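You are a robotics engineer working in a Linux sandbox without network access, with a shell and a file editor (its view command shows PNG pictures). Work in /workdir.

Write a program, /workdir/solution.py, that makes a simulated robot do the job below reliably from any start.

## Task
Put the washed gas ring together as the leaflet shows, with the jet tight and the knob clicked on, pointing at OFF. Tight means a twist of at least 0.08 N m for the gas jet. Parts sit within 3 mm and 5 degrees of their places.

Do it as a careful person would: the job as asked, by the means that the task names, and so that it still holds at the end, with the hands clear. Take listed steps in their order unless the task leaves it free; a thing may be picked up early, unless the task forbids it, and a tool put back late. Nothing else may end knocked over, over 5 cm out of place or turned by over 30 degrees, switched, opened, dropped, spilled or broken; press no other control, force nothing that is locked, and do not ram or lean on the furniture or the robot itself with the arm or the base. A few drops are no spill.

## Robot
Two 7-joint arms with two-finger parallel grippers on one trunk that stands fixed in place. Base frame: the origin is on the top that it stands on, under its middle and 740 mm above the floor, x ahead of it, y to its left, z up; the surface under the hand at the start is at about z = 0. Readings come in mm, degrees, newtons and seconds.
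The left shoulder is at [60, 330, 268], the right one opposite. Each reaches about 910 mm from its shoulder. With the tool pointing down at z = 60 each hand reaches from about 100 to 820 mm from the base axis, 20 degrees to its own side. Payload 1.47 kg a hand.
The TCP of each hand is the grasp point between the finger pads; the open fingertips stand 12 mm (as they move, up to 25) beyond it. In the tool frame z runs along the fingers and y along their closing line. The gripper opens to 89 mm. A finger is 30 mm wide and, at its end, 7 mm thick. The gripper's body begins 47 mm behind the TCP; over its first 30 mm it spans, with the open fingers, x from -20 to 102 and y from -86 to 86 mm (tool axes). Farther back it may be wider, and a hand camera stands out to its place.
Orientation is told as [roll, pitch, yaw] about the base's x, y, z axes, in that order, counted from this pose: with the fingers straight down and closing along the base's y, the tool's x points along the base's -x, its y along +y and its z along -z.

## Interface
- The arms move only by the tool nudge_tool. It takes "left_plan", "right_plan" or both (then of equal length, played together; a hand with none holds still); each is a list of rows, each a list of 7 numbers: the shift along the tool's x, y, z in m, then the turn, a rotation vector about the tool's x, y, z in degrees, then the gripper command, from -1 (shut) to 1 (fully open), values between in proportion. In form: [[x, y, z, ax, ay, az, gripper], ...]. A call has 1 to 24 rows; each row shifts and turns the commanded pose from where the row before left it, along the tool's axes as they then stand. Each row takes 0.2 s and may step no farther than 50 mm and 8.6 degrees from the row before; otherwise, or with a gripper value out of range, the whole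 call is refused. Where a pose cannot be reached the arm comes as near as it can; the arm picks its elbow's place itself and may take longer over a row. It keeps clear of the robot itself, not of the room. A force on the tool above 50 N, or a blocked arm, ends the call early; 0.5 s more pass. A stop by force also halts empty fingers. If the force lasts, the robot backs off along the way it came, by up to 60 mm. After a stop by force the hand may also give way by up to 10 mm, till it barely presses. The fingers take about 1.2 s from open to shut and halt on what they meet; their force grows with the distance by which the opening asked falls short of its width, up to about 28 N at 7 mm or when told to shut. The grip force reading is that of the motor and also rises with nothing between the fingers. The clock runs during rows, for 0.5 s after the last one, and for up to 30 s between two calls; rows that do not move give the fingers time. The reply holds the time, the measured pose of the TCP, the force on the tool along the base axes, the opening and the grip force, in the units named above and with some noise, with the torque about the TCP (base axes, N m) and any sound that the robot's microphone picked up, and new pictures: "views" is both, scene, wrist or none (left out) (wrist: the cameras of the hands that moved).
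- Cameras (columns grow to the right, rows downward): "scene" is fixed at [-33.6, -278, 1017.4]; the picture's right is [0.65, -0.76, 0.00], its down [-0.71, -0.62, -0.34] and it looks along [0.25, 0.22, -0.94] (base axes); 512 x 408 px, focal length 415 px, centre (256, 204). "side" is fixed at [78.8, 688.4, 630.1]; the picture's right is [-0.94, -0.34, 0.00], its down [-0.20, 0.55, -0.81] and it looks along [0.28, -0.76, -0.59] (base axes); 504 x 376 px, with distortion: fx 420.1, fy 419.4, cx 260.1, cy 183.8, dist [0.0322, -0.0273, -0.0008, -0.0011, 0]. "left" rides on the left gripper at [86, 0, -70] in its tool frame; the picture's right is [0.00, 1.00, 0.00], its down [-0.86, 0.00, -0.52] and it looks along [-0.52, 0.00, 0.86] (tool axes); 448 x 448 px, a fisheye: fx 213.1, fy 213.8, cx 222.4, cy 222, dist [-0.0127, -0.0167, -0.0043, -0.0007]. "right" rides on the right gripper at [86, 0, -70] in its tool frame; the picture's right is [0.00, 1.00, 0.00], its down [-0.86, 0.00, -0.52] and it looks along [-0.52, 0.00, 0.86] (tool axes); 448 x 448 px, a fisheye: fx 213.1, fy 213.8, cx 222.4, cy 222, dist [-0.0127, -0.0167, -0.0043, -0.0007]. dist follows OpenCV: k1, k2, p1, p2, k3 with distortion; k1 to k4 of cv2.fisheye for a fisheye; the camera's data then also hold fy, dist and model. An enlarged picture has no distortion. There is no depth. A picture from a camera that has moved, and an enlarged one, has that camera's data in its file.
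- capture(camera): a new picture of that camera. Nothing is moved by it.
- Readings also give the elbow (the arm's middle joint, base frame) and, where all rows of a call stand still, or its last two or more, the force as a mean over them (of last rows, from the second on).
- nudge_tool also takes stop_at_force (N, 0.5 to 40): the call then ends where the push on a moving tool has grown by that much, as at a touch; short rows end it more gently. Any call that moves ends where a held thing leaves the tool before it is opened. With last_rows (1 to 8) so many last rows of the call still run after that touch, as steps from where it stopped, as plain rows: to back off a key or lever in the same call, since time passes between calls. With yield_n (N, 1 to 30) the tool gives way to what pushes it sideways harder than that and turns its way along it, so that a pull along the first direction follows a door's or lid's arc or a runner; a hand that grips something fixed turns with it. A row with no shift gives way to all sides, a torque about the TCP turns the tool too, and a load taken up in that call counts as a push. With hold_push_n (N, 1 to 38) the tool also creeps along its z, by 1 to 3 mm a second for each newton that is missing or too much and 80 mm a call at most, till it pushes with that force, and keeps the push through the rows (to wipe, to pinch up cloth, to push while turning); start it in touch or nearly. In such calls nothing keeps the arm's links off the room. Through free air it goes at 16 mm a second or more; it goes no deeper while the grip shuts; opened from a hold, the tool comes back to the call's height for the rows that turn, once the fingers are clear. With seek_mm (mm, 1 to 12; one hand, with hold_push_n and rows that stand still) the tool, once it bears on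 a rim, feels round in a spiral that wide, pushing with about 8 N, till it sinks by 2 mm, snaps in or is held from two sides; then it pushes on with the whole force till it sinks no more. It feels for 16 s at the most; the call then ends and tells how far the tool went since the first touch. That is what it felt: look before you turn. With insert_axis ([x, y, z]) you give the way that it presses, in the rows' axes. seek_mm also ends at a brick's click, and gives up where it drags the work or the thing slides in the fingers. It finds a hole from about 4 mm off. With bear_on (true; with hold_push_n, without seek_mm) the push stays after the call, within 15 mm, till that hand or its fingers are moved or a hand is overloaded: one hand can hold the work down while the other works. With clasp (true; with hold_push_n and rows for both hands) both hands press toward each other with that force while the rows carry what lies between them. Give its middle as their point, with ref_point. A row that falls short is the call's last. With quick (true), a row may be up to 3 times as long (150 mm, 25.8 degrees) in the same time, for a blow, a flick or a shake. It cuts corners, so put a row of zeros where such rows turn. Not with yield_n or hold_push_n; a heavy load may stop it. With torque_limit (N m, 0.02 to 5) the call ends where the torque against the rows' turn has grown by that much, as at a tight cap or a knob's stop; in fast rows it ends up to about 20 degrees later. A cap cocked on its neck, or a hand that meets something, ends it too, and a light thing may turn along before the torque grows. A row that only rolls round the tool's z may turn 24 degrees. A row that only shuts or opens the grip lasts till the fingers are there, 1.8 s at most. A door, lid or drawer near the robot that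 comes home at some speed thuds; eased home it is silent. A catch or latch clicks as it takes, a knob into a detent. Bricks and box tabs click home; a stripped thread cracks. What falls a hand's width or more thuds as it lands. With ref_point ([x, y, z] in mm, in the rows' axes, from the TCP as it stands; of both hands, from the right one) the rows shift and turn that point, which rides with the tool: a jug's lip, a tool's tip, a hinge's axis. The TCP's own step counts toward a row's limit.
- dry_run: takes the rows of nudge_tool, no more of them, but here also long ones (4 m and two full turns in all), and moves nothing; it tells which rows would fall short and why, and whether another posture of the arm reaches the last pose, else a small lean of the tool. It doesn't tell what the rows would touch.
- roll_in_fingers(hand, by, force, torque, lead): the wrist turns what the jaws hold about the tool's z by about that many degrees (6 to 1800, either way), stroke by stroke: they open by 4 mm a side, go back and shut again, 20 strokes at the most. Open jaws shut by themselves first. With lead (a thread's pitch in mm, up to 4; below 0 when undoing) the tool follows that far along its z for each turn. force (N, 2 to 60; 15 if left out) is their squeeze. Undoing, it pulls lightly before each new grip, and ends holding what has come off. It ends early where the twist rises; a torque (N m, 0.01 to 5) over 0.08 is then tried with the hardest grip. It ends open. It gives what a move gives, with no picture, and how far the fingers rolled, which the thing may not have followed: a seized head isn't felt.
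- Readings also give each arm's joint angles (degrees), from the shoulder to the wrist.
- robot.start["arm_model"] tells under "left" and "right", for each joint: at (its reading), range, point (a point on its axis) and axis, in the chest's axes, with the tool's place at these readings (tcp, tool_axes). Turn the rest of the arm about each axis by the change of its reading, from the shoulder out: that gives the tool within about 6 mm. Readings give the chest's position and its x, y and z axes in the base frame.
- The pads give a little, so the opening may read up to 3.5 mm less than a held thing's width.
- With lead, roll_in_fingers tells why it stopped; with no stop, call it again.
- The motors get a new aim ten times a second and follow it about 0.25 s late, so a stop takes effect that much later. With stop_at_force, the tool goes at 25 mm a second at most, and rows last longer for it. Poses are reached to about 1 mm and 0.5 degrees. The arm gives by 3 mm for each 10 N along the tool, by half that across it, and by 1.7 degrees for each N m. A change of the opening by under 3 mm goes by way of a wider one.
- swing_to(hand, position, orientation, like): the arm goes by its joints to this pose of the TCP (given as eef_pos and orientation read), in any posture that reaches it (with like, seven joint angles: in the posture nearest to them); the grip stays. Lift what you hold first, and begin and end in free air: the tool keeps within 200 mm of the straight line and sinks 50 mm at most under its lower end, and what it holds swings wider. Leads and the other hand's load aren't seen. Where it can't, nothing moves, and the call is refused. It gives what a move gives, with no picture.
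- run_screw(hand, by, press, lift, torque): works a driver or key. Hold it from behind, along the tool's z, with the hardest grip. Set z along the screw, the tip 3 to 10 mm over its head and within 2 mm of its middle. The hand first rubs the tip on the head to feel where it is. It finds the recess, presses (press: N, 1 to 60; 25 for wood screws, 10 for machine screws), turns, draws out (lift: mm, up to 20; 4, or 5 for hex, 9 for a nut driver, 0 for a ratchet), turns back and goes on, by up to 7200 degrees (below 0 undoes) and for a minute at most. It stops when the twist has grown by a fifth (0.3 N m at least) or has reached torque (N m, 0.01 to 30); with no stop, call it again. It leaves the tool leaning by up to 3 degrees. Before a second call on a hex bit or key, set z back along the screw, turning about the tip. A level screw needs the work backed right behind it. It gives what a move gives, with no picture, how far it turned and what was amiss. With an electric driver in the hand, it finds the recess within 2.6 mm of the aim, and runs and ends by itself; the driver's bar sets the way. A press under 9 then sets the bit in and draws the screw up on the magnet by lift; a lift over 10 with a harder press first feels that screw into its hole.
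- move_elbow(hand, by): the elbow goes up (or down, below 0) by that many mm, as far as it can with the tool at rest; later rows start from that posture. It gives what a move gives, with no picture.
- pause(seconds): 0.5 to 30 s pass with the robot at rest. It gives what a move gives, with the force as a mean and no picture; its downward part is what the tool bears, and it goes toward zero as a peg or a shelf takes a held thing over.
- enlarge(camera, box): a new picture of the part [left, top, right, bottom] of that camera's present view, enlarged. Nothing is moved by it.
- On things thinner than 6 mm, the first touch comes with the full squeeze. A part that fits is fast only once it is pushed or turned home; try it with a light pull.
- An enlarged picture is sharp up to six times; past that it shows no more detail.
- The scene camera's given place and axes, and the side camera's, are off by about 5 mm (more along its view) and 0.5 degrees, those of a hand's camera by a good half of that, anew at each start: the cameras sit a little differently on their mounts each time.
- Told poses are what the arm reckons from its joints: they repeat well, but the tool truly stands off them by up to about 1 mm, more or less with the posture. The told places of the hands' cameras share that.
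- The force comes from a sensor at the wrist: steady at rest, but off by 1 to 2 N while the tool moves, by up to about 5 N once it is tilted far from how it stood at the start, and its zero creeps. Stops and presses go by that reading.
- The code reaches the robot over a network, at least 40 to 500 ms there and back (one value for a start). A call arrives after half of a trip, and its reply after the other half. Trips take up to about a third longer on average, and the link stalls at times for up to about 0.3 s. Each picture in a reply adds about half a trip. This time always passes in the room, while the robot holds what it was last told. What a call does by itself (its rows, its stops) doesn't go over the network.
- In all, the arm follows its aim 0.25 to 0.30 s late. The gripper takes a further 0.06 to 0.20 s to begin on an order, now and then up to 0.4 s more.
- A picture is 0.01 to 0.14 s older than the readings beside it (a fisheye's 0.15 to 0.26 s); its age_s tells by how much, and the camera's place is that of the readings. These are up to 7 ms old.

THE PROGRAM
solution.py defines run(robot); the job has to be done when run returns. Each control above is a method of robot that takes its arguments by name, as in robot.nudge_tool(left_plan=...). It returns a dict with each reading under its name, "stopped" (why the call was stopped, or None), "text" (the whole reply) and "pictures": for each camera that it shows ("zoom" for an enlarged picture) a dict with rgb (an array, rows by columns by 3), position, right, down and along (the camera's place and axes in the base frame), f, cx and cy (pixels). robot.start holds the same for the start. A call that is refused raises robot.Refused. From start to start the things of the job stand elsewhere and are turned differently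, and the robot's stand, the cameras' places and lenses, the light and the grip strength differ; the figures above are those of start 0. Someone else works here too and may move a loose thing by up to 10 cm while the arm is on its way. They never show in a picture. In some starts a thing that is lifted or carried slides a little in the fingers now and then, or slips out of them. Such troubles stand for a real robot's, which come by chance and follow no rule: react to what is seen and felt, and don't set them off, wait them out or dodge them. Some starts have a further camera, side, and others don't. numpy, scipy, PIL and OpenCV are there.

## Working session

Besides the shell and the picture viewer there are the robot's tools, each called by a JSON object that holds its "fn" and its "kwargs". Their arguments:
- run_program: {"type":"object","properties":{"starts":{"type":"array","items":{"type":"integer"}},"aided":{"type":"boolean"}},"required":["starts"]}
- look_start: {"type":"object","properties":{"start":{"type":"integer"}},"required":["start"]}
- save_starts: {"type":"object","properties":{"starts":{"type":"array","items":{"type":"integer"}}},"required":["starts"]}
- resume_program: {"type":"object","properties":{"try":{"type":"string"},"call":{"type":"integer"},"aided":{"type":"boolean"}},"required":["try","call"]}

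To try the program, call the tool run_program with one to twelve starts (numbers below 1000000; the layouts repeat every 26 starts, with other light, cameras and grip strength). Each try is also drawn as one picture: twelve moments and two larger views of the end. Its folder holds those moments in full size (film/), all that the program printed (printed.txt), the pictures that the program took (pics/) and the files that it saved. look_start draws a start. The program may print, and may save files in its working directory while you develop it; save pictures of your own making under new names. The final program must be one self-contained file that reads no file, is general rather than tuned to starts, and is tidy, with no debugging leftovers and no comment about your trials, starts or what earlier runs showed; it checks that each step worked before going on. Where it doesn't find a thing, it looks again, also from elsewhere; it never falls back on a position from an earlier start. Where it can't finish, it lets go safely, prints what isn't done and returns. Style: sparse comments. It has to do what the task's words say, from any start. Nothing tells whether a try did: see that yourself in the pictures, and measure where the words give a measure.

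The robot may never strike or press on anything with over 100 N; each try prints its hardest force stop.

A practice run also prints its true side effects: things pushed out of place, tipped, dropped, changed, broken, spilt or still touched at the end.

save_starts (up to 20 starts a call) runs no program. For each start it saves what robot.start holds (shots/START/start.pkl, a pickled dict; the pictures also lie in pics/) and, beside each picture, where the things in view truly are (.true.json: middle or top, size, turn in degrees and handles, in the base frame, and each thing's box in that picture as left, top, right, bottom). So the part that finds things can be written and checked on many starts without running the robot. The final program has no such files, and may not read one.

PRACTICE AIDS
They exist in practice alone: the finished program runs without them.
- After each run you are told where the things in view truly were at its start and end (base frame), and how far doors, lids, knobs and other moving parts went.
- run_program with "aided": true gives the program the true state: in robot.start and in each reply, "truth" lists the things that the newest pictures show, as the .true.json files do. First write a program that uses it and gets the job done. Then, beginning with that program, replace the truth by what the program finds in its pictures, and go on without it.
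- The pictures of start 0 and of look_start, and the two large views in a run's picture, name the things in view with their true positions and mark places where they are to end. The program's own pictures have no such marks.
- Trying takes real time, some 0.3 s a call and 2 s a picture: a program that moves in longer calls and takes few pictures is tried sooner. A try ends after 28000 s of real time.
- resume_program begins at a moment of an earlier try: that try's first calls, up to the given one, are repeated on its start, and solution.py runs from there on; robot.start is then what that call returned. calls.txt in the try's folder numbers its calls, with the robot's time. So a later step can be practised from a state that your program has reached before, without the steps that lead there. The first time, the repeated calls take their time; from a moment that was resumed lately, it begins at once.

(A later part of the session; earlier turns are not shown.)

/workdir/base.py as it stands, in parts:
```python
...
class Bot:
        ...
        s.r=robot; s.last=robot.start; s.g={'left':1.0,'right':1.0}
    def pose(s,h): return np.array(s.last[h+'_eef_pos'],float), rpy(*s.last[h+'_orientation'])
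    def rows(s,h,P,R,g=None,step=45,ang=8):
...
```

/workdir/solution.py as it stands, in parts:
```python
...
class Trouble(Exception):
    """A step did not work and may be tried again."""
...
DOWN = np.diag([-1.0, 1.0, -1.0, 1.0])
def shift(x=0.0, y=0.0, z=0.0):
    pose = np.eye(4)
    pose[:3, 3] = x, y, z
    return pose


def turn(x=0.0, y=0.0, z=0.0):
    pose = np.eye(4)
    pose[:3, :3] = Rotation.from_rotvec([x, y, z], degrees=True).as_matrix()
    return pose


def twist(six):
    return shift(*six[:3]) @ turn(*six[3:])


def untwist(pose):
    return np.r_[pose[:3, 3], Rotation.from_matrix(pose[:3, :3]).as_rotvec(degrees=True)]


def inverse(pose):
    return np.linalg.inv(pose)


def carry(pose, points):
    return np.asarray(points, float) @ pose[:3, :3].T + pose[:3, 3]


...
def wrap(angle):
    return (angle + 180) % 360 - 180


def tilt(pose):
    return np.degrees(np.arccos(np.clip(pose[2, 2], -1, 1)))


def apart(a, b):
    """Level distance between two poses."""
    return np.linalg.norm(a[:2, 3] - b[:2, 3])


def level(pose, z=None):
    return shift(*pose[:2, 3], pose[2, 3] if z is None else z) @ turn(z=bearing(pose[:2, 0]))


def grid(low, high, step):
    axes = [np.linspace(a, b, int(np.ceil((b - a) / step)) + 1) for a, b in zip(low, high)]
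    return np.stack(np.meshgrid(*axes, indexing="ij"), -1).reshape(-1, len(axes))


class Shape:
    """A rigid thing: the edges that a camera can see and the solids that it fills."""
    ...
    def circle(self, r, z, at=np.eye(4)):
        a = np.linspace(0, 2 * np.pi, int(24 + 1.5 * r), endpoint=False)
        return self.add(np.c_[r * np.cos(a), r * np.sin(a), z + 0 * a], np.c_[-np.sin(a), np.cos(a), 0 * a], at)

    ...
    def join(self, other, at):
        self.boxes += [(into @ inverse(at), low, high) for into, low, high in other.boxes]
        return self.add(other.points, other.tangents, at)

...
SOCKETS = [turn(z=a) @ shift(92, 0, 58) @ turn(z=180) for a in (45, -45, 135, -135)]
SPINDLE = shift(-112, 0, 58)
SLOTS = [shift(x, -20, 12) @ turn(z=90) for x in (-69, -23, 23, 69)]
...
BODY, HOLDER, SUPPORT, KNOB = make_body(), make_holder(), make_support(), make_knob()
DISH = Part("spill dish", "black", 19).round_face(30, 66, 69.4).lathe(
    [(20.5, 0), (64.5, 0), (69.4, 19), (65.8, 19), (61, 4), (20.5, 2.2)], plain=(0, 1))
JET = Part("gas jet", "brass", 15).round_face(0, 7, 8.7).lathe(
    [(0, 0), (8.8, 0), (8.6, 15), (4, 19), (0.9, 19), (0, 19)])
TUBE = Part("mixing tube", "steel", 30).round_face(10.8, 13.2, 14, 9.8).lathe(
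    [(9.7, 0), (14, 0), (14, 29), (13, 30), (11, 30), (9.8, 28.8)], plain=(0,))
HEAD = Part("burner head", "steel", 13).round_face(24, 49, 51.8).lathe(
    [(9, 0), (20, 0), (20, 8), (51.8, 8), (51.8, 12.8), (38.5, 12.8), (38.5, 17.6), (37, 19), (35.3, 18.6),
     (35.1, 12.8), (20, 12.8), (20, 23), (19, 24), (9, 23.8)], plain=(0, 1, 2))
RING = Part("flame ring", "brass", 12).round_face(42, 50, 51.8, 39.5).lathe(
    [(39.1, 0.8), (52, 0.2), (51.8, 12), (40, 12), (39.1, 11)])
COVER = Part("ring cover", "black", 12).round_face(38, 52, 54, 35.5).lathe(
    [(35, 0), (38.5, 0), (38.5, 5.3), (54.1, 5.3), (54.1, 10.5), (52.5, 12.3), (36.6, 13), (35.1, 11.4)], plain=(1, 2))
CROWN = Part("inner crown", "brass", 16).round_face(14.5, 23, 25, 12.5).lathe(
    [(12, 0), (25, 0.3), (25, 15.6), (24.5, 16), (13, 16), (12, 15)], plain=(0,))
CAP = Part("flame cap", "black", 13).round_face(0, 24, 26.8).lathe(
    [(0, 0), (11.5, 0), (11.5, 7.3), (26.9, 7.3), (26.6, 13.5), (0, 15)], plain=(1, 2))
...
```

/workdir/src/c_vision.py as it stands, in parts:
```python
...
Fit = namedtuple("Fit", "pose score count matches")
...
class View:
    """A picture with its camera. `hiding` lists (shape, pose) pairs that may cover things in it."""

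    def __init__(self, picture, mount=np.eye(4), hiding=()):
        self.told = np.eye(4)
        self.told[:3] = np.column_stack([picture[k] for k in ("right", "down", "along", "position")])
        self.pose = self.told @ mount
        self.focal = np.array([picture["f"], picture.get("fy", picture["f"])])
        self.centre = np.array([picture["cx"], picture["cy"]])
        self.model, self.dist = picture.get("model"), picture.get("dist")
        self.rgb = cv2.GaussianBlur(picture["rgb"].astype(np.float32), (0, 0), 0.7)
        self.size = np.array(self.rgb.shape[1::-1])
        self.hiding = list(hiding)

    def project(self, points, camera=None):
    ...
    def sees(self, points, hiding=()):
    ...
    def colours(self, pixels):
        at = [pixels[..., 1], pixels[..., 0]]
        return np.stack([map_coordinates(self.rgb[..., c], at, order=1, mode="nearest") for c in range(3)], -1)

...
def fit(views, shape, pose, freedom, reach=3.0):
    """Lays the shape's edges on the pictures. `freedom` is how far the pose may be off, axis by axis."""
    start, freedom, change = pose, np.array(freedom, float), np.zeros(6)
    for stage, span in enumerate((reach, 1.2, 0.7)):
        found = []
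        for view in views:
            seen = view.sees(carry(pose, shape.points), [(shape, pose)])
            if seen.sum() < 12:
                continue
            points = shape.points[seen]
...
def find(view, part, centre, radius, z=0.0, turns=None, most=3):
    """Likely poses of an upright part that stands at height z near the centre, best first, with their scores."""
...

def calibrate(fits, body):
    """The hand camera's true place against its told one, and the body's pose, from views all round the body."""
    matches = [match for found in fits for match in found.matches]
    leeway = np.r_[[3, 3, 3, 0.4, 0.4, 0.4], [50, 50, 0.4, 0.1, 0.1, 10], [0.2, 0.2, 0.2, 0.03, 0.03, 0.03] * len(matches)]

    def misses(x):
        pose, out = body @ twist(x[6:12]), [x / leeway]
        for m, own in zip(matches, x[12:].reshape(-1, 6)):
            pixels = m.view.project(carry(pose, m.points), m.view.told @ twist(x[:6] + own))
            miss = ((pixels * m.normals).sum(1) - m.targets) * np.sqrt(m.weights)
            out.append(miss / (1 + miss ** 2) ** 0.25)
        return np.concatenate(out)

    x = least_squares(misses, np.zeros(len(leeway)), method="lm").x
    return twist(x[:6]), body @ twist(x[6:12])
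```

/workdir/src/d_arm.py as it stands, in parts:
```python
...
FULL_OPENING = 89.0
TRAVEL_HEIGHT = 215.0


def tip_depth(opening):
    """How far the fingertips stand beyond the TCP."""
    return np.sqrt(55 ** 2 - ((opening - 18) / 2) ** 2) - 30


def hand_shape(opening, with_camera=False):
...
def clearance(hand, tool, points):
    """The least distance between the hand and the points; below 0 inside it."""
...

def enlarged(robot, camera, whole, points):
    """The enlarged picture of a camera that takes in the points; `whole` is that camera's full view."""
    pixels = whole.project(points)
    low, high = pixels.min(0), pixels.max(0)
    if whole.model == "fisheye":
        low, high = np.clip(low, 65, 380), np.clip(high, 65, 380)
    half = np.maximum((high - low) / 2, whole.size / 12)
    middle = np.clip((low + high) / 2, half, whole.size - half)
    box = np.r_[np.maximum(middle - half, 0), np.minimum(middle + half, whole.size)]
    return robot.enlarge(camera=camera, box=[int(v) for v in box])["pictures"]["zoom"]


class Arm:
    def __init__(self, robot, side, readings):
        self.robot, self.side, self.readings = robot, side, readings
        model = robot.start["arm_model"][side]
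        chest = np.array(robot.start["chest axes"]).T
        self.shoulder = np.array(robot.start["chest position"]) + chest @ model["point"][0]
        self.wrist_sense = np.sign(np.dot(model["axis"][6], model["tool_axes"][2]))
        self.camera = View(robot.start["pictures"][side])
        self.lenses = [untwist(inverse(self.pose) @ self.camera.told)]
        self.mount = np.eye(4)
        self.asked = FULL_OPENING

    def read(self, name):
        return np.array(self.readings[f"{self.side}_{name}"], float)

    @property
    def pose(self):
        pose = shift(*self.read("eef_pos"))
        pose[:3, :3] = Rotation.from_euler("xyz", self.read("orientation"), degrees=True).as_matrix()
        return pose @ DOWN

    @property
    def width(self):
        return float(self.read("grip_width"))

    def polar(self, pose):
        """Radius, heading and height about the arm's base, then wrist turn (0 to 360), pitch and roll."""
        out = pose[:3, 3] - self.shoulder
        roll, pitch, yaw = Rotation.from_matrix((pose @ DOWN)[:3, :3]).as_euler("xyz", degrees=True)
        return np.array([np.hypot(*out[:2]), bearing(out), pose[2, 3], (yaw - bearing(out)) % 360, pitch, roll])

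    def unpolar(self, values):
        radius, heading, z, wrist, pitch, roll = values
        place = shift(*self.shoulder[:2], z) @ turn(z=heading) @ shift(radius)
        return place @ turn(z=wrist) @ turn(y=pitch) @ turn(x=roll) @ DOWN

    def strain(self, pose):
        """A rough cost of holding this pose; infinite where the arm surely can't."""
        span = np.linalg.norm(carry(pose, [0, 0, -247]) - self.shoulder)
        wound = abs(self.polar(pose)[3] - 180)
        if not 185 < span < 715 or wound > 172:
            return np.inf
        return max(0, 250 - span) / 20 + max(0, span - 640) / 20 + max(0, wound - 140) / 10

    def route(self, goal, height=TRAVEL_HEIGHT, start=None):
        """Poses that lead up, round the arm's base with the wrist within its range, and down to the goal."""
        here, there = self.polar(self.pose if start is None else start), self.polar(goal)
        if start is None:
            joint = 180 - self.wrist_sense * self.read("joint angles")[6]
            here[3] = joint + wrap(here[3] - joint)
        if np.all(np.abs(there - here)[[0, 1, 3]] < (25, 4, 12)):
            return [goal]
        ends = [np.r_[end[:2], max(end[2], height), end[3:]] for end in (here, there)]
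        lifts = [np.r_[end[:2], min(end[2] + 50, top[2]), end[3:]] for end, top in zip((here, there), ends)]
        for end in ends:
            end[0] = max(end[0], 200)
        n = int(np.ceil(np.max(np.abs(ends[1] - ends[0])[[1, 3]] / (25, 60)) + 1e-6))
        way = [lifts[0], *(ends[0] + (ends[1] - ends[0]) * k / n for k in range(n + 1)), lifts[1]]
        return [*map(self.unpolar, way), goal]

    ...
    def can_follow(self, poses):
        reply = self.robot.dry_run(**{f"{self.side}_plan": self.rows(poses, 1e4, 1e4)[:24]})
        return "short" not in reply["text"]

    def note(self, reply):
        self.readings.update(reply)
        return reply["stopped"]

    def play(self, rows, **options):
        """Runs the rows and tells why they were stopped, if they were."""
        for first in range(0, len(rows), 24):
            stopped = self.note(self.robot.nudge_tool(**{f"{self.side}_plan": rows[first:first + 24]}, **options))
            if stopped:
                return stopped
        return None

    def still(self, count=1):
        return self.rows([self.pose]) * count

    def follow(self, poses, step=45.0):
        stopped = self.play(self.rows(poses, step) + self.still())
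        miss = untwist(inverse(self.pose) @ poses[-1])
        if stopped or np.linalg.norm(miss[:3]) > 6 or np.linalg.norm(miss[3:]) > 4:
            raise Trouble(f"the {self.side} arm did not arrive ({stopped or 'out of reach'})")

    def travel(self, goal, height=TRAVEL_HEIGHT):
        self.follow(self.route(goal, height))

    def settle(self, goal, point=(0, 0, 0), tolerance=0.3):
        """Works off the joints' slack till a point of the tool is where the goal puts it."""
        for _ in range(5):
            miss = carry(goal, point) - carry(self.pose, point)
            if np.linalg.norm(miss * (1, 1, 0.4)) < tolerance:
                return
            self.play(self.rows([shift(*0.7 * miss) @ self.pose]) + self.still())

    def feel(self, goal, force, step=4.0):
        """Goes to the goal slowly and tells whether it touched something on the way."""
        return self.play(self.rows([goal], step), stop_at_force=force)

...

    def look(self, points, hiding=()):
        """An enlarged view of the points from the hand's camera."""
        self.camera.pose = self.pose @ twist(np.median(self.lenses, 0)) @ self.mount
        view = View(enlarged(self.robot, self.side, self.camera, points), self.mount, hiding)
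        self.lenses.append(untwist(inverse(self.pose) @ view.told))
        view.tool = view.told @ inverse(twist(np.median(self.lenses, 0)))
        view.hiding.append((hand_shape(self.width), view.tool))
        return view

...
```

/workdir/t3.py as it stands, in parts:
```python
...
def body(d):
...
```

```bash
cd /workdir && python3 - <<'E'
import re
p='src/c_vision.py'; s=open(p).read()
s=s.replace('''    def __init__(self, picture, mount=np.eye(4), hiding=()):
        self.told = np.eye(4)
        self.told[:3] = np.column_stack([picture[k] for k in ("right", "down", "along", "position")])
        self.pose = self.told @ mount
''','''    def __init__(self, picture, pose=None, hiding=()):
        told = np.column_stack([picture[k] for k in ("right", "down", "along", "position")])
        self.pose = np.r_[told, [[0, 0, 0, 1]]] if pose is None else pose
''')
s=s[:s.index('def calibrate(')]+'''def turned_to_mark(view, pose):
    """The knob's pose with x along its white mark."""
    poses = [pose @ turn(z=yaw) for yaw in range(0, 360, 3)]
    lines = np.array([carry(each, grid([5, 0, 25], [14, 0, 25], 1)) for each in poses])
    whiteness = np.percentile(view.colours(view.project(lines)).min(-1), 25, axis=1)
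    return poses[gaussian_filter1d(whiteness, 1.5, mode="wrap").argmax()]


def spot(view, part, centre, radius, z=0.0):
    """The fits of an upright part near the centre, each scored by outline, colour and edges."""
    fits = []
    for score, pose in find(view, part, centre, radius, z):
        if part is KNOB:
            pose = turned_to_mark(view, pose)
        found = fit([view], part, pose, (3, 3, 0.1, 0.1, 0.1, 3), 3)
        fits.append(found._replace(score=found.score * score ** 0.3))
    return fits


def calibrate(fits, body):
    """What to add to the hand camera's place, and the body's pose, from views all round the body."""
    matches = [match for found in fits for match in found.matches]
    leeway = np.r_[[4, 4, 6, 0.4, 0.4, 0.4], [50, 50, 0.3, 0.1, 0.1, 10], ([0.2] * 3 + [0.03] * 3) * len(matches)]

    def misses(x):
        pose, out = body @ twist(x[6:12]), [x / leeway]
        for m, own in zip(matches, x[12:].reshape(-1, 6)):
            pixels = m.view.project(carry(pose, m.points), m.view.pose @ twist(x[:6] + own))
            miss = ((pixels * m.normals).sum(1) - m.targets) * np.sqrt(m.weights)
            out.append(miss / (1 + miss ** 2) ** 0.25)
        return np.concatenate(out)

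    x = least_squares(misses, np.zeros(len(leeway)), method="lm").x
    return twist(x[:6]), level(body @ twist(x[6:12]), 0)
'''
open(p,'w').write(s)

p='src/d_arm.py'; s=open(p).read()
s=s.replace('''TRAVEL_HEIGHT = 215.0
''','')
s=s.replace('''        self.lenses = [untwist(inverse(self.pose) @ self.camera.told)]
        self.mount = np.eye(4)
''','''        self.lens = inverse(self.pose) @ self.camera.pose
        self.calibrated = self.parked = False
''')
s=s.replace("def route(self, goal, height=TRAVEL_HEIGHT, start=None):","def route(self, goal, height):")
s=s.replace('''        here, there = self.polar(self.pose if start is None else start), self.polar(goal)
        if start is None:
            joint = 180 - self.wrist_sense * self.read("joint angles")[6]
            here[3] = joint + wrap(here[3] - joint)
''','''        here, there = self.polar(self.pose), self.polar(goal)
        here[3] = self.wound + wrap(here[3] - self.wound)
''')
s=s.replace('''    def travel(self, goal, height=TRAVEL_HEIGHT):
''','''    def travel(self, goal, height):
        self.parked = False
''')
s=s[:s.index('    def look(self')]+'''    def look(self, points):
        """An enlarged view of the points from the hand's camera."""
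        self.camera.pose = self.pose @ self.lens
        picture = enlarged(self.robot, self.side, self.camera, points)
        return View(picture, self.camera.pose, [(hand_shape(self.width), self.pose)])

    def park(self):
        if not self.parked:
            heading = 95 * np.sign(self.shoulder[1])
            self.travel(self.unpolar([390, heading, 340, np.clip(self.wound, 40, 320), 0, 0]), 320)
            self.parked = True
'''
s=s.replace('''    def polar(self, pose):''','''    @property
    def wound(self):
        """How far the wrist is turned; it can't pass through 0 or 360."""
        return 180 - self.wrist_sense * self.read("joint angles")[6]

    def polar(self, pose):''')
s=s.replace('''def enlarged(''','''def lowest(hand, tool):
    return min(carry(tool @ inverse(into), grid(low, high, 1e3))[:, 2].min() for into, low, high in hand.boxes)


def enlarged(''')
open(p,'w').write(s)
E
cat > src/e_job.py <<'E'


# ---------------------------------------------------------------- the job

Grip = namedtuple("Grip", "x y tip width gap roll turns")
Step = namedtuple("Step", "part seat depth")
ROUND = range(0, 360, 15)
GRIPS = {
    DISH: Grip(0, 63.1, 7, 6, 7, -16, ROUND),
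    JET: Grip(0, 0, 3, 17.6, 8, 0, ROUND),
    TUBE: Grip(0, 0, 10, 28, 8, 0, ROUND),
    HEAD: Grip(0, 0, 15, 40, 3.5, 0, ROUND),
    RING: Grip(0, 43.9, 7, 16, 6, 0, ROUND),
    COVER: Grip(0, 42.7, 4.5, 22.6, 5, 0, ROUND),
    CROWN: Grip(0, 0, 7, 50, 6, 0, ROUND),
    CAP: Grip(0, 0, 6, 54, 6, 0, ROUND),
    SUPPORT: Grip(8, 0, 52, 10, 8, 0, (0,)),
    KNOB: Grip(0, 0, 13.5, 11.6, 8, 0, (0,)),
}
LEAFLET = [
    Step(DISH, shift(z=58), 6),
    Step(JET, shift(z=64), 10),
    Step(TUBE, shift(z=64), 19),
    Step(HEAD, shift(z=86), 8),
    Step(RING, shift(z=99), 7),
    Step(COVER, shift(z=106), 6),
    Step(CROWN, shift(z=104), 7),
    Step(CAP, shift(z=113), 8),
    *[Step(SUPPORT, socket, 18) for socket in SOCKETS],
    Step(KNOB, SPINDLE @ shift(z=2), 12),
]
SURE = 0.42
LEAFLET_STAND = grid([120, -245, 0], [320, 265, 0], 15) @ np.array([[1, 0, 1.37], [0, 1, 0], [0, 0, 0]]) - (0, 0, 165)
COLUMN = np.concatenate([Shape("column").circle(1, z).points for z in range(10, 340, 20)])


def grasps(grip, leans=(0,)):
    """Poses of the tool on a part, in the part's frame."""
    for yaw in grip.turns:
        for flip in (0, 180) if grip.y or len(grip.turns) == 1 else (0,):
            for lean in leans:
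                corner = 15.5 * np.sin(np.radians(lean))
                tip = turn(z=yaw) @ shift(grip.x, grip.y, grip.tip) @ turn(x=grip.roll) @ turn(z=flip)
                yield tip @ shift(-corner, 0, abs(corner)) @ turn(y=lean) @ shift(z=tip_depth(grip.width)) @ DOWN


def square(centre, half, z=0.0):
    return grid([-half, -half, z], [half, half, z], 2 * half) + (*centre[:2], 0)


class Thing:
    """A part and where it is; it moves with its parent, which is another thing or an arm."""

    def __init__(self, part, local=None, parent=None):
        self.part, self.local, self.parent = part, local, parent

    @property
    def pose(self):
        if self.parent is None:
            return self.local
        return None if self.parent.pose is None else self.parent.pose @ self.local

    def put(self, pose, parent=None):
        self.local, self.parent = pose if parent is None else inverse(parent.pose) @ pose, parent

    @property
    def points(self):
        return carry(self.pose, self.part.points)


class Job:
    def __init__(self, robot):
        readings = dict(robot.start)
        self.robot = robot
        self.arms = [Arm(robot, side, readings) for side in ("right", "left")]
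        self.arm = self.arms[0]
        self.body, self.holder = Thing(BODY), Thing(HOLDER)
        self.supports = [Thing(SUPPORT, slot, self.holder) for slot in SLOTS]
        self.loose = {step.part: Thing(step.part) for step in LEAFLET if step.part is not SUPPORT}
        self.things = [self.body, self.holder, *self.supports, *self.loose.values()]

    # -------- the room

    def others(self, thing):
        return [other for other in self.things if other is not thing and other.pose is not None]

    def obstacles(self, thing):
        clouds = [other.points for other in self.others(thing)]
        clouds += [COLUMN * (65, 65, 1) + (*arm.shoulder[:2], 0) for arm in self.arms]
        return np.concatenate([*clouds, COLUMN * (30, 30, 1), carry(self.body.pose, LEAFLET_STAND)])

    def height(self):
        """The TCP's height at which the hand and its load pass over everything."""
        top, hang = 85, 35
        for thing in self.others(None):
            if thing.parent is self.arm:
                hang = max(hang, self.arm.pose[2, 3] - thing.points[:, 2].min())
            else:
                top = max(top, thing.points[:, 2].max())
        return top + hang + 15

    def travel(self, goal):
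        self.arm.travel(goal, self.height())

    def choose(self, arm, options, opening, thing):
        """The cheapest of the (cost, tool, floor, answer) options that leaves the hand room and is in reach."""
        hand, points, rated = hand_shape(opening, True), self.obstacles(thing), []
        for cost, tool, floor, answer in options:
            cost += arm.strain(tool) + abs(arm.polar(tool)[3] - arm.wound) / 200
            if np.isfinite(cost) and lowest(hand, tool) > floor:
                room = min(clearance(hand, shift(z=z) @ tool, points) for z in (0, 30, 60))
                if room > 0.2:
                    rated.append((cost + 8 / room, tool, answer))
        for _, tool, answer in sorted(rated, key=lambda item: item[0])[:10]:
            if arm.can_follow([*arm.route(shift(z=40) @ tool, self.height()), tool]):
                return answer
        return None

    # -------- looking

    def view(self, thing, margin):
        points = thing.points
        view = self.arm.look(np.concatenate([points + offset for offset in square((0, 0), margin)]))
        return self.screened(view, thing)

    def screened(self, view, thing):
        view.hiding += [(other.part, other.pose) for other in self.others(thing) if apart(other.pose, thing.pose) < 220]
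        return view

    def scene_views(self):
        for arm in self.arms:
            arm.park()
        whole = View(self.robot.capture(camera="scene")["pictures"]["scene"])
        if self.body.pose is None:
            return [(whole, (400, 0), 500)]
        centres = grid([-250, -265], [40, 265], 300) + self.body.pose[:2, 3]
        return [(View(enlarged(self.robot, "scene", whole, square(c, 160))), c, 230) for c in centres]

    def hand_views(self, centre):
        """A view of the table round the centre from a hand's camera, if one can get there."""
        for arm in self.arms:
            aims = [shift(*centre[:2], 250) @ turn(z=yaw) @ shift(-60) @ DOWN for yaw in range(0, 360, 30)]
            aims = [aim for aim in aims if np.hypot(*aim[:2, 3]) > 200 and aim[0, 3] < 520]
            for aim in sorted(aims, key=lambda aim: arm.strain(aim) + abs(arm.polar(aim)[3] - arm.wound) / 200)[:2]:
                if np.isfinite(arm.strain(aim)):
                    self.use(arm)
                    if arm.can_follow(arm.route(aim, 250)):
                        arm.asked = FULL_OPENING
                        arm.travel(aim, 250)
                        return [(arm.look(square(centre, 150)), centre, 200)]
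        return []

    def recognise(self, thing, views):
        """Takes the best sighting that isn't on top of another thing as the thing's place."""
        fits = [found for view, centre, radius in views for found in spot(view, thing.part, centre, radius)]
        for found in sorted(fits, key=lambda found: -found.score):
            if found.score > SURE:
                thing.put(level(found.pose, 0))
                return True
        return False

    def search(self, things, near=None):
        """Looks for the things, from the scene camera and then from place to place, till all are found."""
        middle = (400, -100) if self.body.pose is None else self.body.pose[:2, 3]
        places = grid([-300, -330], [60, 330], 220) + middle
        places = sorted(places, key=lambda p: np.linalg.norm(p - (self.arm.shoulder[:2] if near is None else near)))
        for place in [*([] if near is None else [near]), None, *places]:
            views = self.scene_views() if place is None else self.hand_views(place)
            things = [thing for thing in things if not self.recognise(thing, views)]
            if not things:
                return
        raise Trouble("cannot find the " + " or the ".join(thing.part.name for thing in things))

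    def use(self, arm):
        """Gives the bench to this arm; the first time, its camera is calibrated on the body."""
        for other in self.arms:
            if other is not arm:
                other.park()
        self.arm = arm
        if not arm.calibrated and self.body.pose is not None:
            self.calibrate()

    def calibrate(self):
        arm, views = self.arm, []
        arm.asked = FULL_OPENING
        for k, wrist in enumerate((50, 115, 180, 245, 310)[::1 if arm.wound < 180 else -1]):
            place = arm.polar(self.body.pose @ shift(-20, 45 * (-1) ** k, max(170, self.height())))
            arm.travel(arm.unpolar([min(place[0], 620), *place[1:3], wrist, 0, 0]), place[2])
            views.append(self.screened(arm.look(carry(self.body.pose, square((-20, 0), 100, 58))), self.body))
        rough = [pose for _, pose in find(views[0], BODY, self.body.pose[:2, 3], 80, most=2)]
        starts = [pose @ shift(z=z) @ turn(z=a) for pose in rough for z in range(-12, 13, 4) for a in (-2, -1, 0, 1, 2)]
        fits = [fit(views[:1], BODY, pose, (4, 4, 3, 0.5, 0.5, 1), 8) for pose in starts]
        first = max(fits, key=lambda found: found.score, default=Fit(self.body.pose, 0, 0, []))
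        fits = [fit([view], BODY, level(first.pose), (5, 5, 2, 0.5, 0.5, 1), 14) for view in views]
        fits = [found for found in fits if found.score > max(0.45, 0.8 * first.score)]
        if len(fits) < 3:
            raise Trouble("cannot make out the gas ring's body")
        correction, pose = calibrate(fits, level(first.pose, 0))
        arm.lens, arm.calibrated = arm.lens @ correction, True
        self.body.put(pose)

    def sight(self, thing):
        """Refines the place of a thing that stands under the hand, and tells whether it is there."""
        found = fit([self.view(thing, 8)], thing.part, thing.pose, (2, 2, 0.1, 0.1, 0.1, 2), 5)
        if found.score > 0.35:
            thing.put(level(found.pose, thing.pose[2, 3]), thing.parent)
        return found.score > 0.35

    def inspect_load(self, thing):
        """Measures how the thing sits in the fingers."""
        if self.arm.width < GRIPS[thing.part].width - 4.5:
            raise Trouble(f"the {thing.part.name} is not in the fingers")
        found = fit([self.view(thing, 8)], thing.part, thing.pose, (2, 2, 1, 2, 2, 2), 4)
        if found.score < 0.3:
            raise Trouble(f"the {thing.part.name} has shifted in the fingers")
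        thing.put(found.pose, self.arm)

    # -------- handling

    def grasp_options(self, thing, grasps):
        return [(tilt(grasp @ DOWN) / 10, thing.pose @ grasp, thing.pose[2, 3] + 0.5, grasp) for grasp in grasps]

    def take(self, thing, grip, grasps):
        """Picks the thing up; False if this arm has no way to."""
        arm, opening = self.arm, grip.width + 2 * grip.gap
        for _ in range(4):
            grasp = self.choose(arm, self.grasp_options(thing, grasps), opening, thing)
            if grasp is None:
                return False
            if apart(arm.pose, thing.pose @ grasp) > 60 or True:
                arm.asked = opening
                self.travel(shift(z=55) @ thing.pose @ grasp)
            sought, was = thing.parent or thing, thing.pose
            if not self.recognise(sought, [(self.view(sought, 25), sought.pose[:2, 3], 30)]):
                self.search([sought], sought.pose[:2, 3])
                self.use(arm)
            elif apart(was, thing.pose) < 20:
                break
        else:
            raise Trouble(f"the {thing.part.name} is not where it was seen")
        clear = thing.part.points[:, 2].max() - grip.tip + 6
        arm.follow([shift(z=55) @ thing.pose @ grasp, shift(z=clear) @ thing.pose @ grasp])
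        if not self.sight(thing):
            raise Trouble(f"the {thing.part.name} has been moved")
        arm.settle(shift(z=clear) @ thing.pose @ grasp, tolerance=0.6)
        if arm.feel(thing.pose @ grasp, 8, 2.5):
            raise Trouble(f"the fingers met something over the {thing.part.name}")
        arm.settle(thing.pose @ grasp, tolerance=0.5)
        arm.grip(0)
        if not -4.5 < arm.width - grip.width < 2.5:
            raise Trouble(f"the fingers missed the {thing.part.name}")
        thing.put(thing.pose, arm)
        arm.follow([shift(z=clear + 15) @ arm.pose], 10)
        self.inspect_load(thing)
        return True

    def release(self, thing, grip, parent):
        self.arm.grip(grip.width + min(2 * grip.gap, 7))
        thing.put(thing.pose, parent)
        self.arm.follow([shift(z=40) @ self.arm.pose], 15)

    def seat(self, thing, step):
        arm, grip = self.arm, GRIPS[thing.part]
        seats = [step.seat @ turn(z=yaw) for yaw in grip.turns]
        options = [(0, self.body.pose @ seat @ inverse(thing.local), 0, seat) for seat in seats]
        seat = self.choose(arm, options, grip.width + 6, thing)
        if seat is None:
            raise Trouble(f"the arm cannot bring the {thing.part.name} to its place")

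        def goal(above):
            return shift(z=above) @ self.body.pose @ seat @ inverse(thing.local)

        self.travel(goal(step.depth + 22))
        self.inspect_load(thing)
        arm.follow([goal(step.depth + 22), goal(step.depth + 6)], 10)
        self.sight(self.body)
        self.inspect_load(thing)
        arm.follow([goal(step.depth + 4)])
        arm.settle(goal(step.depth + 4), thing.local[:3, 3])
        arm.feel(goal(-8), 6, 1.0)
        if thing.part is JET:
            self.screw(thing)
        if thing.part is KNOB:
            self.press(thing)
        self.release(thing, grip, self.body)
        found = fit([self.view(thing, 8)], thing.part, thing.pose, (2, 2, 2, 2, 2, 3), 4)
        thing.put(found.pose, self.body)

    def screw(self, thing):
        for _ in range(3):
            reply = self.robot.roll_in_fingers(hand=self.arm.side, by=1800, force=15, torque=0.15, lead=1.0)
            self.arm.note(reply)
            if reply["stopped"]:
                break

    def press(self, thing):
        self.arm.play(self.arm.still(8), hold_push_n=25)

    def fit_part(self, step):
        thing = self.supports.pop() if step.part is SUPPORT else self.loose[step.part]
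        grip = GRIPS[step.part]
        options = list(grasps(grip))
        if len(grip.turns) == 1:
            options = [grasp for grasp in options if np.isfinite(self.arm.strain(self.body.pose @ step.seat @ grasp))][-1:]
        if not self.take(thing, grip, options):
            raise Trouble(f"cannot reach the {step.part.name}")
        self.seat(thing, step)

    def work(self):
        self.search([self.body])
        self.arms.sort(key=lambda arm: np.linalg.norm(arm.shoulder[:2] - self.body.pose[:2, 3]))
        self.search([self.holder, *self.loose.values()])
        self.use(self.arms[0])
        for step in LEAFLET:
            self.fit_part(step)
        self.arm.park()


def run(robot):
    Job(robot).work()
E
cat > z_debug.py <<'E'


# ================= DEBUG (not part of the final program)
import time as _time, traceback as _tb, pickle as _pickle
np.set_printoptions(suppress=True, precision=2, linewidth=200)
_LOG = []
_N = [0]
_J = [None]


def _log(*a):
    t = _J[0].arms[0].readings.get("t", 0) if _J[0] else 0
    with open("log.txt", "a") as f:
        print(f"[{_N[0]:3d} {t:6.1f}]", *a, file=f)


class _Robot:
    def __init__(self, robot):
        self._r, self.start, self.Refused = robot, robot.start, robot.Refused

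    def __getattr__(self, name):
        def call(**k):
            r = getattr(self._r, name)(**k)
            _N[0] += 1
            opts = {a: b for a, b in k.items() if "plan" not in a}
            side = "left" if "left_plan" in k or k.get("hand") == "left" else "right"
            if name == "dry_run":
                if "short" in r["text"]:
                    _log("   dry_run", side, r["text"][:230].replace("\n", " "))
            elif name not in ("enlarge", "capture"):
                extra = [l for l in r["text"].split("\n") if not re.match(r"(left_|right_|chest|t:)", l)]
                _log("  ", name, side[0], len(k.get(side + "_plan", [])), opts or "", np.array(r[side + "_eef_pos"]), np.array(r[side + "_orientation"]), "F", np.array(r[side + "_contact_force"]),
                     "T", np.array(r[side + "_wrist_torque"]), "w", r[side + "_grip_width"], "|", " ".join(extra)[:400])
            return r
        return call


def _overlay(view, shape, pose, name):
    im = cv2.resize((255 * (view.rgb / 255) ** 0.7).astype(np.uint8), None, fx=1.5, fy=1.5, interpolation=cv2.INTER_CUBIC)
    P = carry(pose, shape.points)
    for u in view.project(P[view.sees(P, [(shape, pose)])]):
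        cv2.circle(im, tuple(np.round(((u + .5) * 1.5 - .5) * 8).astype(int)), 7, (0, 255, 0), -1, cv2.LINE_AA, 3)
    cv2.imwrite(name, im[:, :, ::-1], [cv2.IMWRITE_JPEG_QUALITY, 88])


_fit0 = fit


def fit(views, shape, pose, freedom, reach=3.0):
    import sys
    f = _fit0(views, shape, pose, freedom, reach)
    who = sys._getframe(1).f_code.co_name
    if who not in ("spot", "<listcomp>", "<genexpr>", "calibrate"):
        j = _J[0]
        rel = untwist(inverse(j.body.pose) @ f.pose) if j.body.pose is not None else ""
        _log(f" FIT {who} {shape.name} score {f.score:.2f} n {f.count} change(tool)", (lambda d: np.r_[j.arm.pose[:3, :3].T @ (f.pose[:3, 3] - pose[:3, 3]), j.arm.pose[:3, :3].T @ pose[:3, :3] @ d[3:]])(untwist(inverse(pose) @ f.pose)), "in body", rel)
        tag = f"f{_N[0]:03d}_{who}_{shape.name.split()[-1]}"
        _overlay(views[0], shape, f.pose, tag + ".jpg")
        v = views[0]
        _pickle.dump(dict(rgb=v.rgb.astype(np.float16), pose=v.pose, focal=v.focal, centre=v.centre, tool=j.arm.pose, width=j.arm.width, start=pose, end=f.pose, name=shape.name, body=j.body.pose,
                          hiding=[(s.name, p) for s, p in v.hiding]), open(tag + ".pkl", "wb"))
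    return f


def _wrap(cls, name):
    old = getattr(cls, name)

    def new(self, *a, **k):
        def show(x):
            if isinstance(x, Thing):
                return x.part.name + ("" if x.pose is None else str(untwist(x.pose)))
            if isinstance(x, Step):
                return x.part.name
            if isinstance(x, Arm):
                return x.side
            if isinstance(x, np.ndarray) and x.shape == (4, 4):
                return str(untwist(x))
            if isinstance(x, list) and x and isinstance(x[0], Thing):
                return str([t.part.name for t in x])
            if isinstance(x, (bool, type(None), float, int)) or isinstance(x, np.ndarray) and x.size < 4:
                return str(x)
            return "."
        _log(">", name, *map(show, a))
        try:
            r = old(self, *a, **k)
        except Trouble as e:
            _log("! TROUBLE in", name, e)
            raise
        _log("<", name, *[show(x) for x in a if isinstance(x, Thing)], "=", show(r))
        return r
    setattr(cls, name, new)


for _n in "search calibrate take seat release screw press fit_part choose recognise hand_views relay shove recover set_down".split():
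    if hasattr(Job, _n):
        _wrap(Job, _n)
_spot0 = spot


def spot(view, part, centre, radius, *a, **k):
    fits = _spot0(view, part, centre, radius, *a, **k)
    good = [f for f in fits if f.score > 0.28]
    if good:
        _log("   spot", part.name, [(round(float(f.score), 2), untwist(f.pose)[[0, 1, 2, 5]].round().tolist()) for f in good])
    return fits


_init0 = Job.__init__


def _init(self, robot):
    _init0(self, robot)
    _J[0] = self


Job.__init__ = _init
_run0 = run


def run(robot):
    try:
        _run0(_Robot(robot))
    except Exception:
        _log(_tb.format_exc())
        print(_tb.format_exc()[-600:])
E
cat > build.sh <<'E'
#!/bin/bash
# build.sh [extra files]: debug build;  build.sh final: clean build
cd /workdir
if [ "$1" = final ]; then cat src/*.py > solution.py; else cat src/*.py "$@" z_debug.py > solution.py; fi
python3 -m py_compile solution.py && wc -l solution.py
E
chmod +x build.sh; ./build.sh
```

```text
1083 solution.py
```

{"fn": "run_program", "kwargs": {"starts": [16]}}

```text
start 16: the program ran to its end; ended at 285 s after 114 calls; force stops 0; side effects: none; picture: runs/011_start16/film.png
truly, at the start (base frame, mm): spill dish middle [444.0, 38.0, 10.0], turned -93.0 degrees; mixing tube middle [156.0, -160.0, 15.0], turned 25.0 degrees; burner head middle [446.0, -359.0, 12.0], turned -86.0 degrees; flame ring middle [283.0, 7.0, 6.0], turned 8.0 degrees; ring cover middle [306.0, -368.0, 7.0], turned -86.0 degrees; inner crown middle [62.0, -177.0, 8.0], turned 58.0 degrees; flame cap middle [152.0, -250.0, 8.0], turned 170.0 degrees; pot support middle [295.0, -479.0, 47.0], turned -93.0 degrees; pot support middle [341.0, -481.0, 47.0], turned -93.0 degrees; pot support middle [387.0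, -483.0, 47.0], turned -93.0 degrees; pot support middle [433.0, -485.0, 47.0], turned -93.0 degrees; gas jet middle [94.0, -96.0, 10.0], turned -126.0 degrees; gas knob middle [175.0, 41.0, 13.0], turned -164.0 degrees; gas ring body middle [402.0, -175.0, 38.0], turned -90.0 degrees; leaflet middle [634.0, -175.0, 133.0], turned -90.0 degrees; blue draining holder middle [364.0, -486.0, 16.0], turned -93.0 degrees
truly, at the end (base frame, mm): spill dish middle [412.0, -174.0, 68.0], turned -107.0 degrees; mixing tube middle [413.0, -175.0, 79.0], turned -50.0 degrees; burner head middle [446.0, -360.0, 12.0], turned -88.0 degrees; flame ring middle [283.0, 7.0, 6.0], turned 8.0 degrees; ring cover middle [306.0, -368.0, 7.0], turned -86.0 degrees; inner crown middle [62.0, -177.0, 8.0], turned 58.0 degrees; flame cap middle [152.0, -250.0, 8.0], turned 170.0 degrees; pot support middle [295.0, -479.0, 47.0], turned -93.0 degrees; pot support middle [341.0, -481.0, 47.0], turned -93.0 degrees; pot support middle [387.0, -483.0, 47.0], turned -93.0 degrees; pot support middle [433.0, -485.0, 47.0], turned -93.0 degrees; gas jet middle [412.0, -175.0, 74.0], turned -170.0 degrees; gas knob middle [175.0, 41.0, 13.0], turned -164.0 degrees; blue draining holder middle [364.0, -486.0, 16.0], turned -93.0 degrees; gas ring body middle [402.0, -175.0, 38.0], turned -90.0 degrees; leaflet middle [634.0, -175.0, 133.0], turned -90.0 degrees
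ine 953, in work
    self.fit_part(step)
    ~~~~~~~~~~~~~^^^^^^
  File "solution.py", line 1043, in new
    r = old(self, *a, **k)
  File "solution.py", line 943, in fit_part
    if not self.take(thing, grip, options):
           ~~~~~~~~~^^^^^^^^^^^^^^^^^^^^^^
  File "solution.py", line 1043, in new
    r = old(self, *a, **k)
  File "solution.py", line 892, in take
    self.inspect_load(thing)
    ~~~~~~~~~~~~~~~~~^^^^^^^
  File "solution.py", line 850, in inspect_load
    raise Trouble(f"the {thing.part.name} is not in the fingers")
<run_path>.Trouble: the burner head is not in the fingers
```

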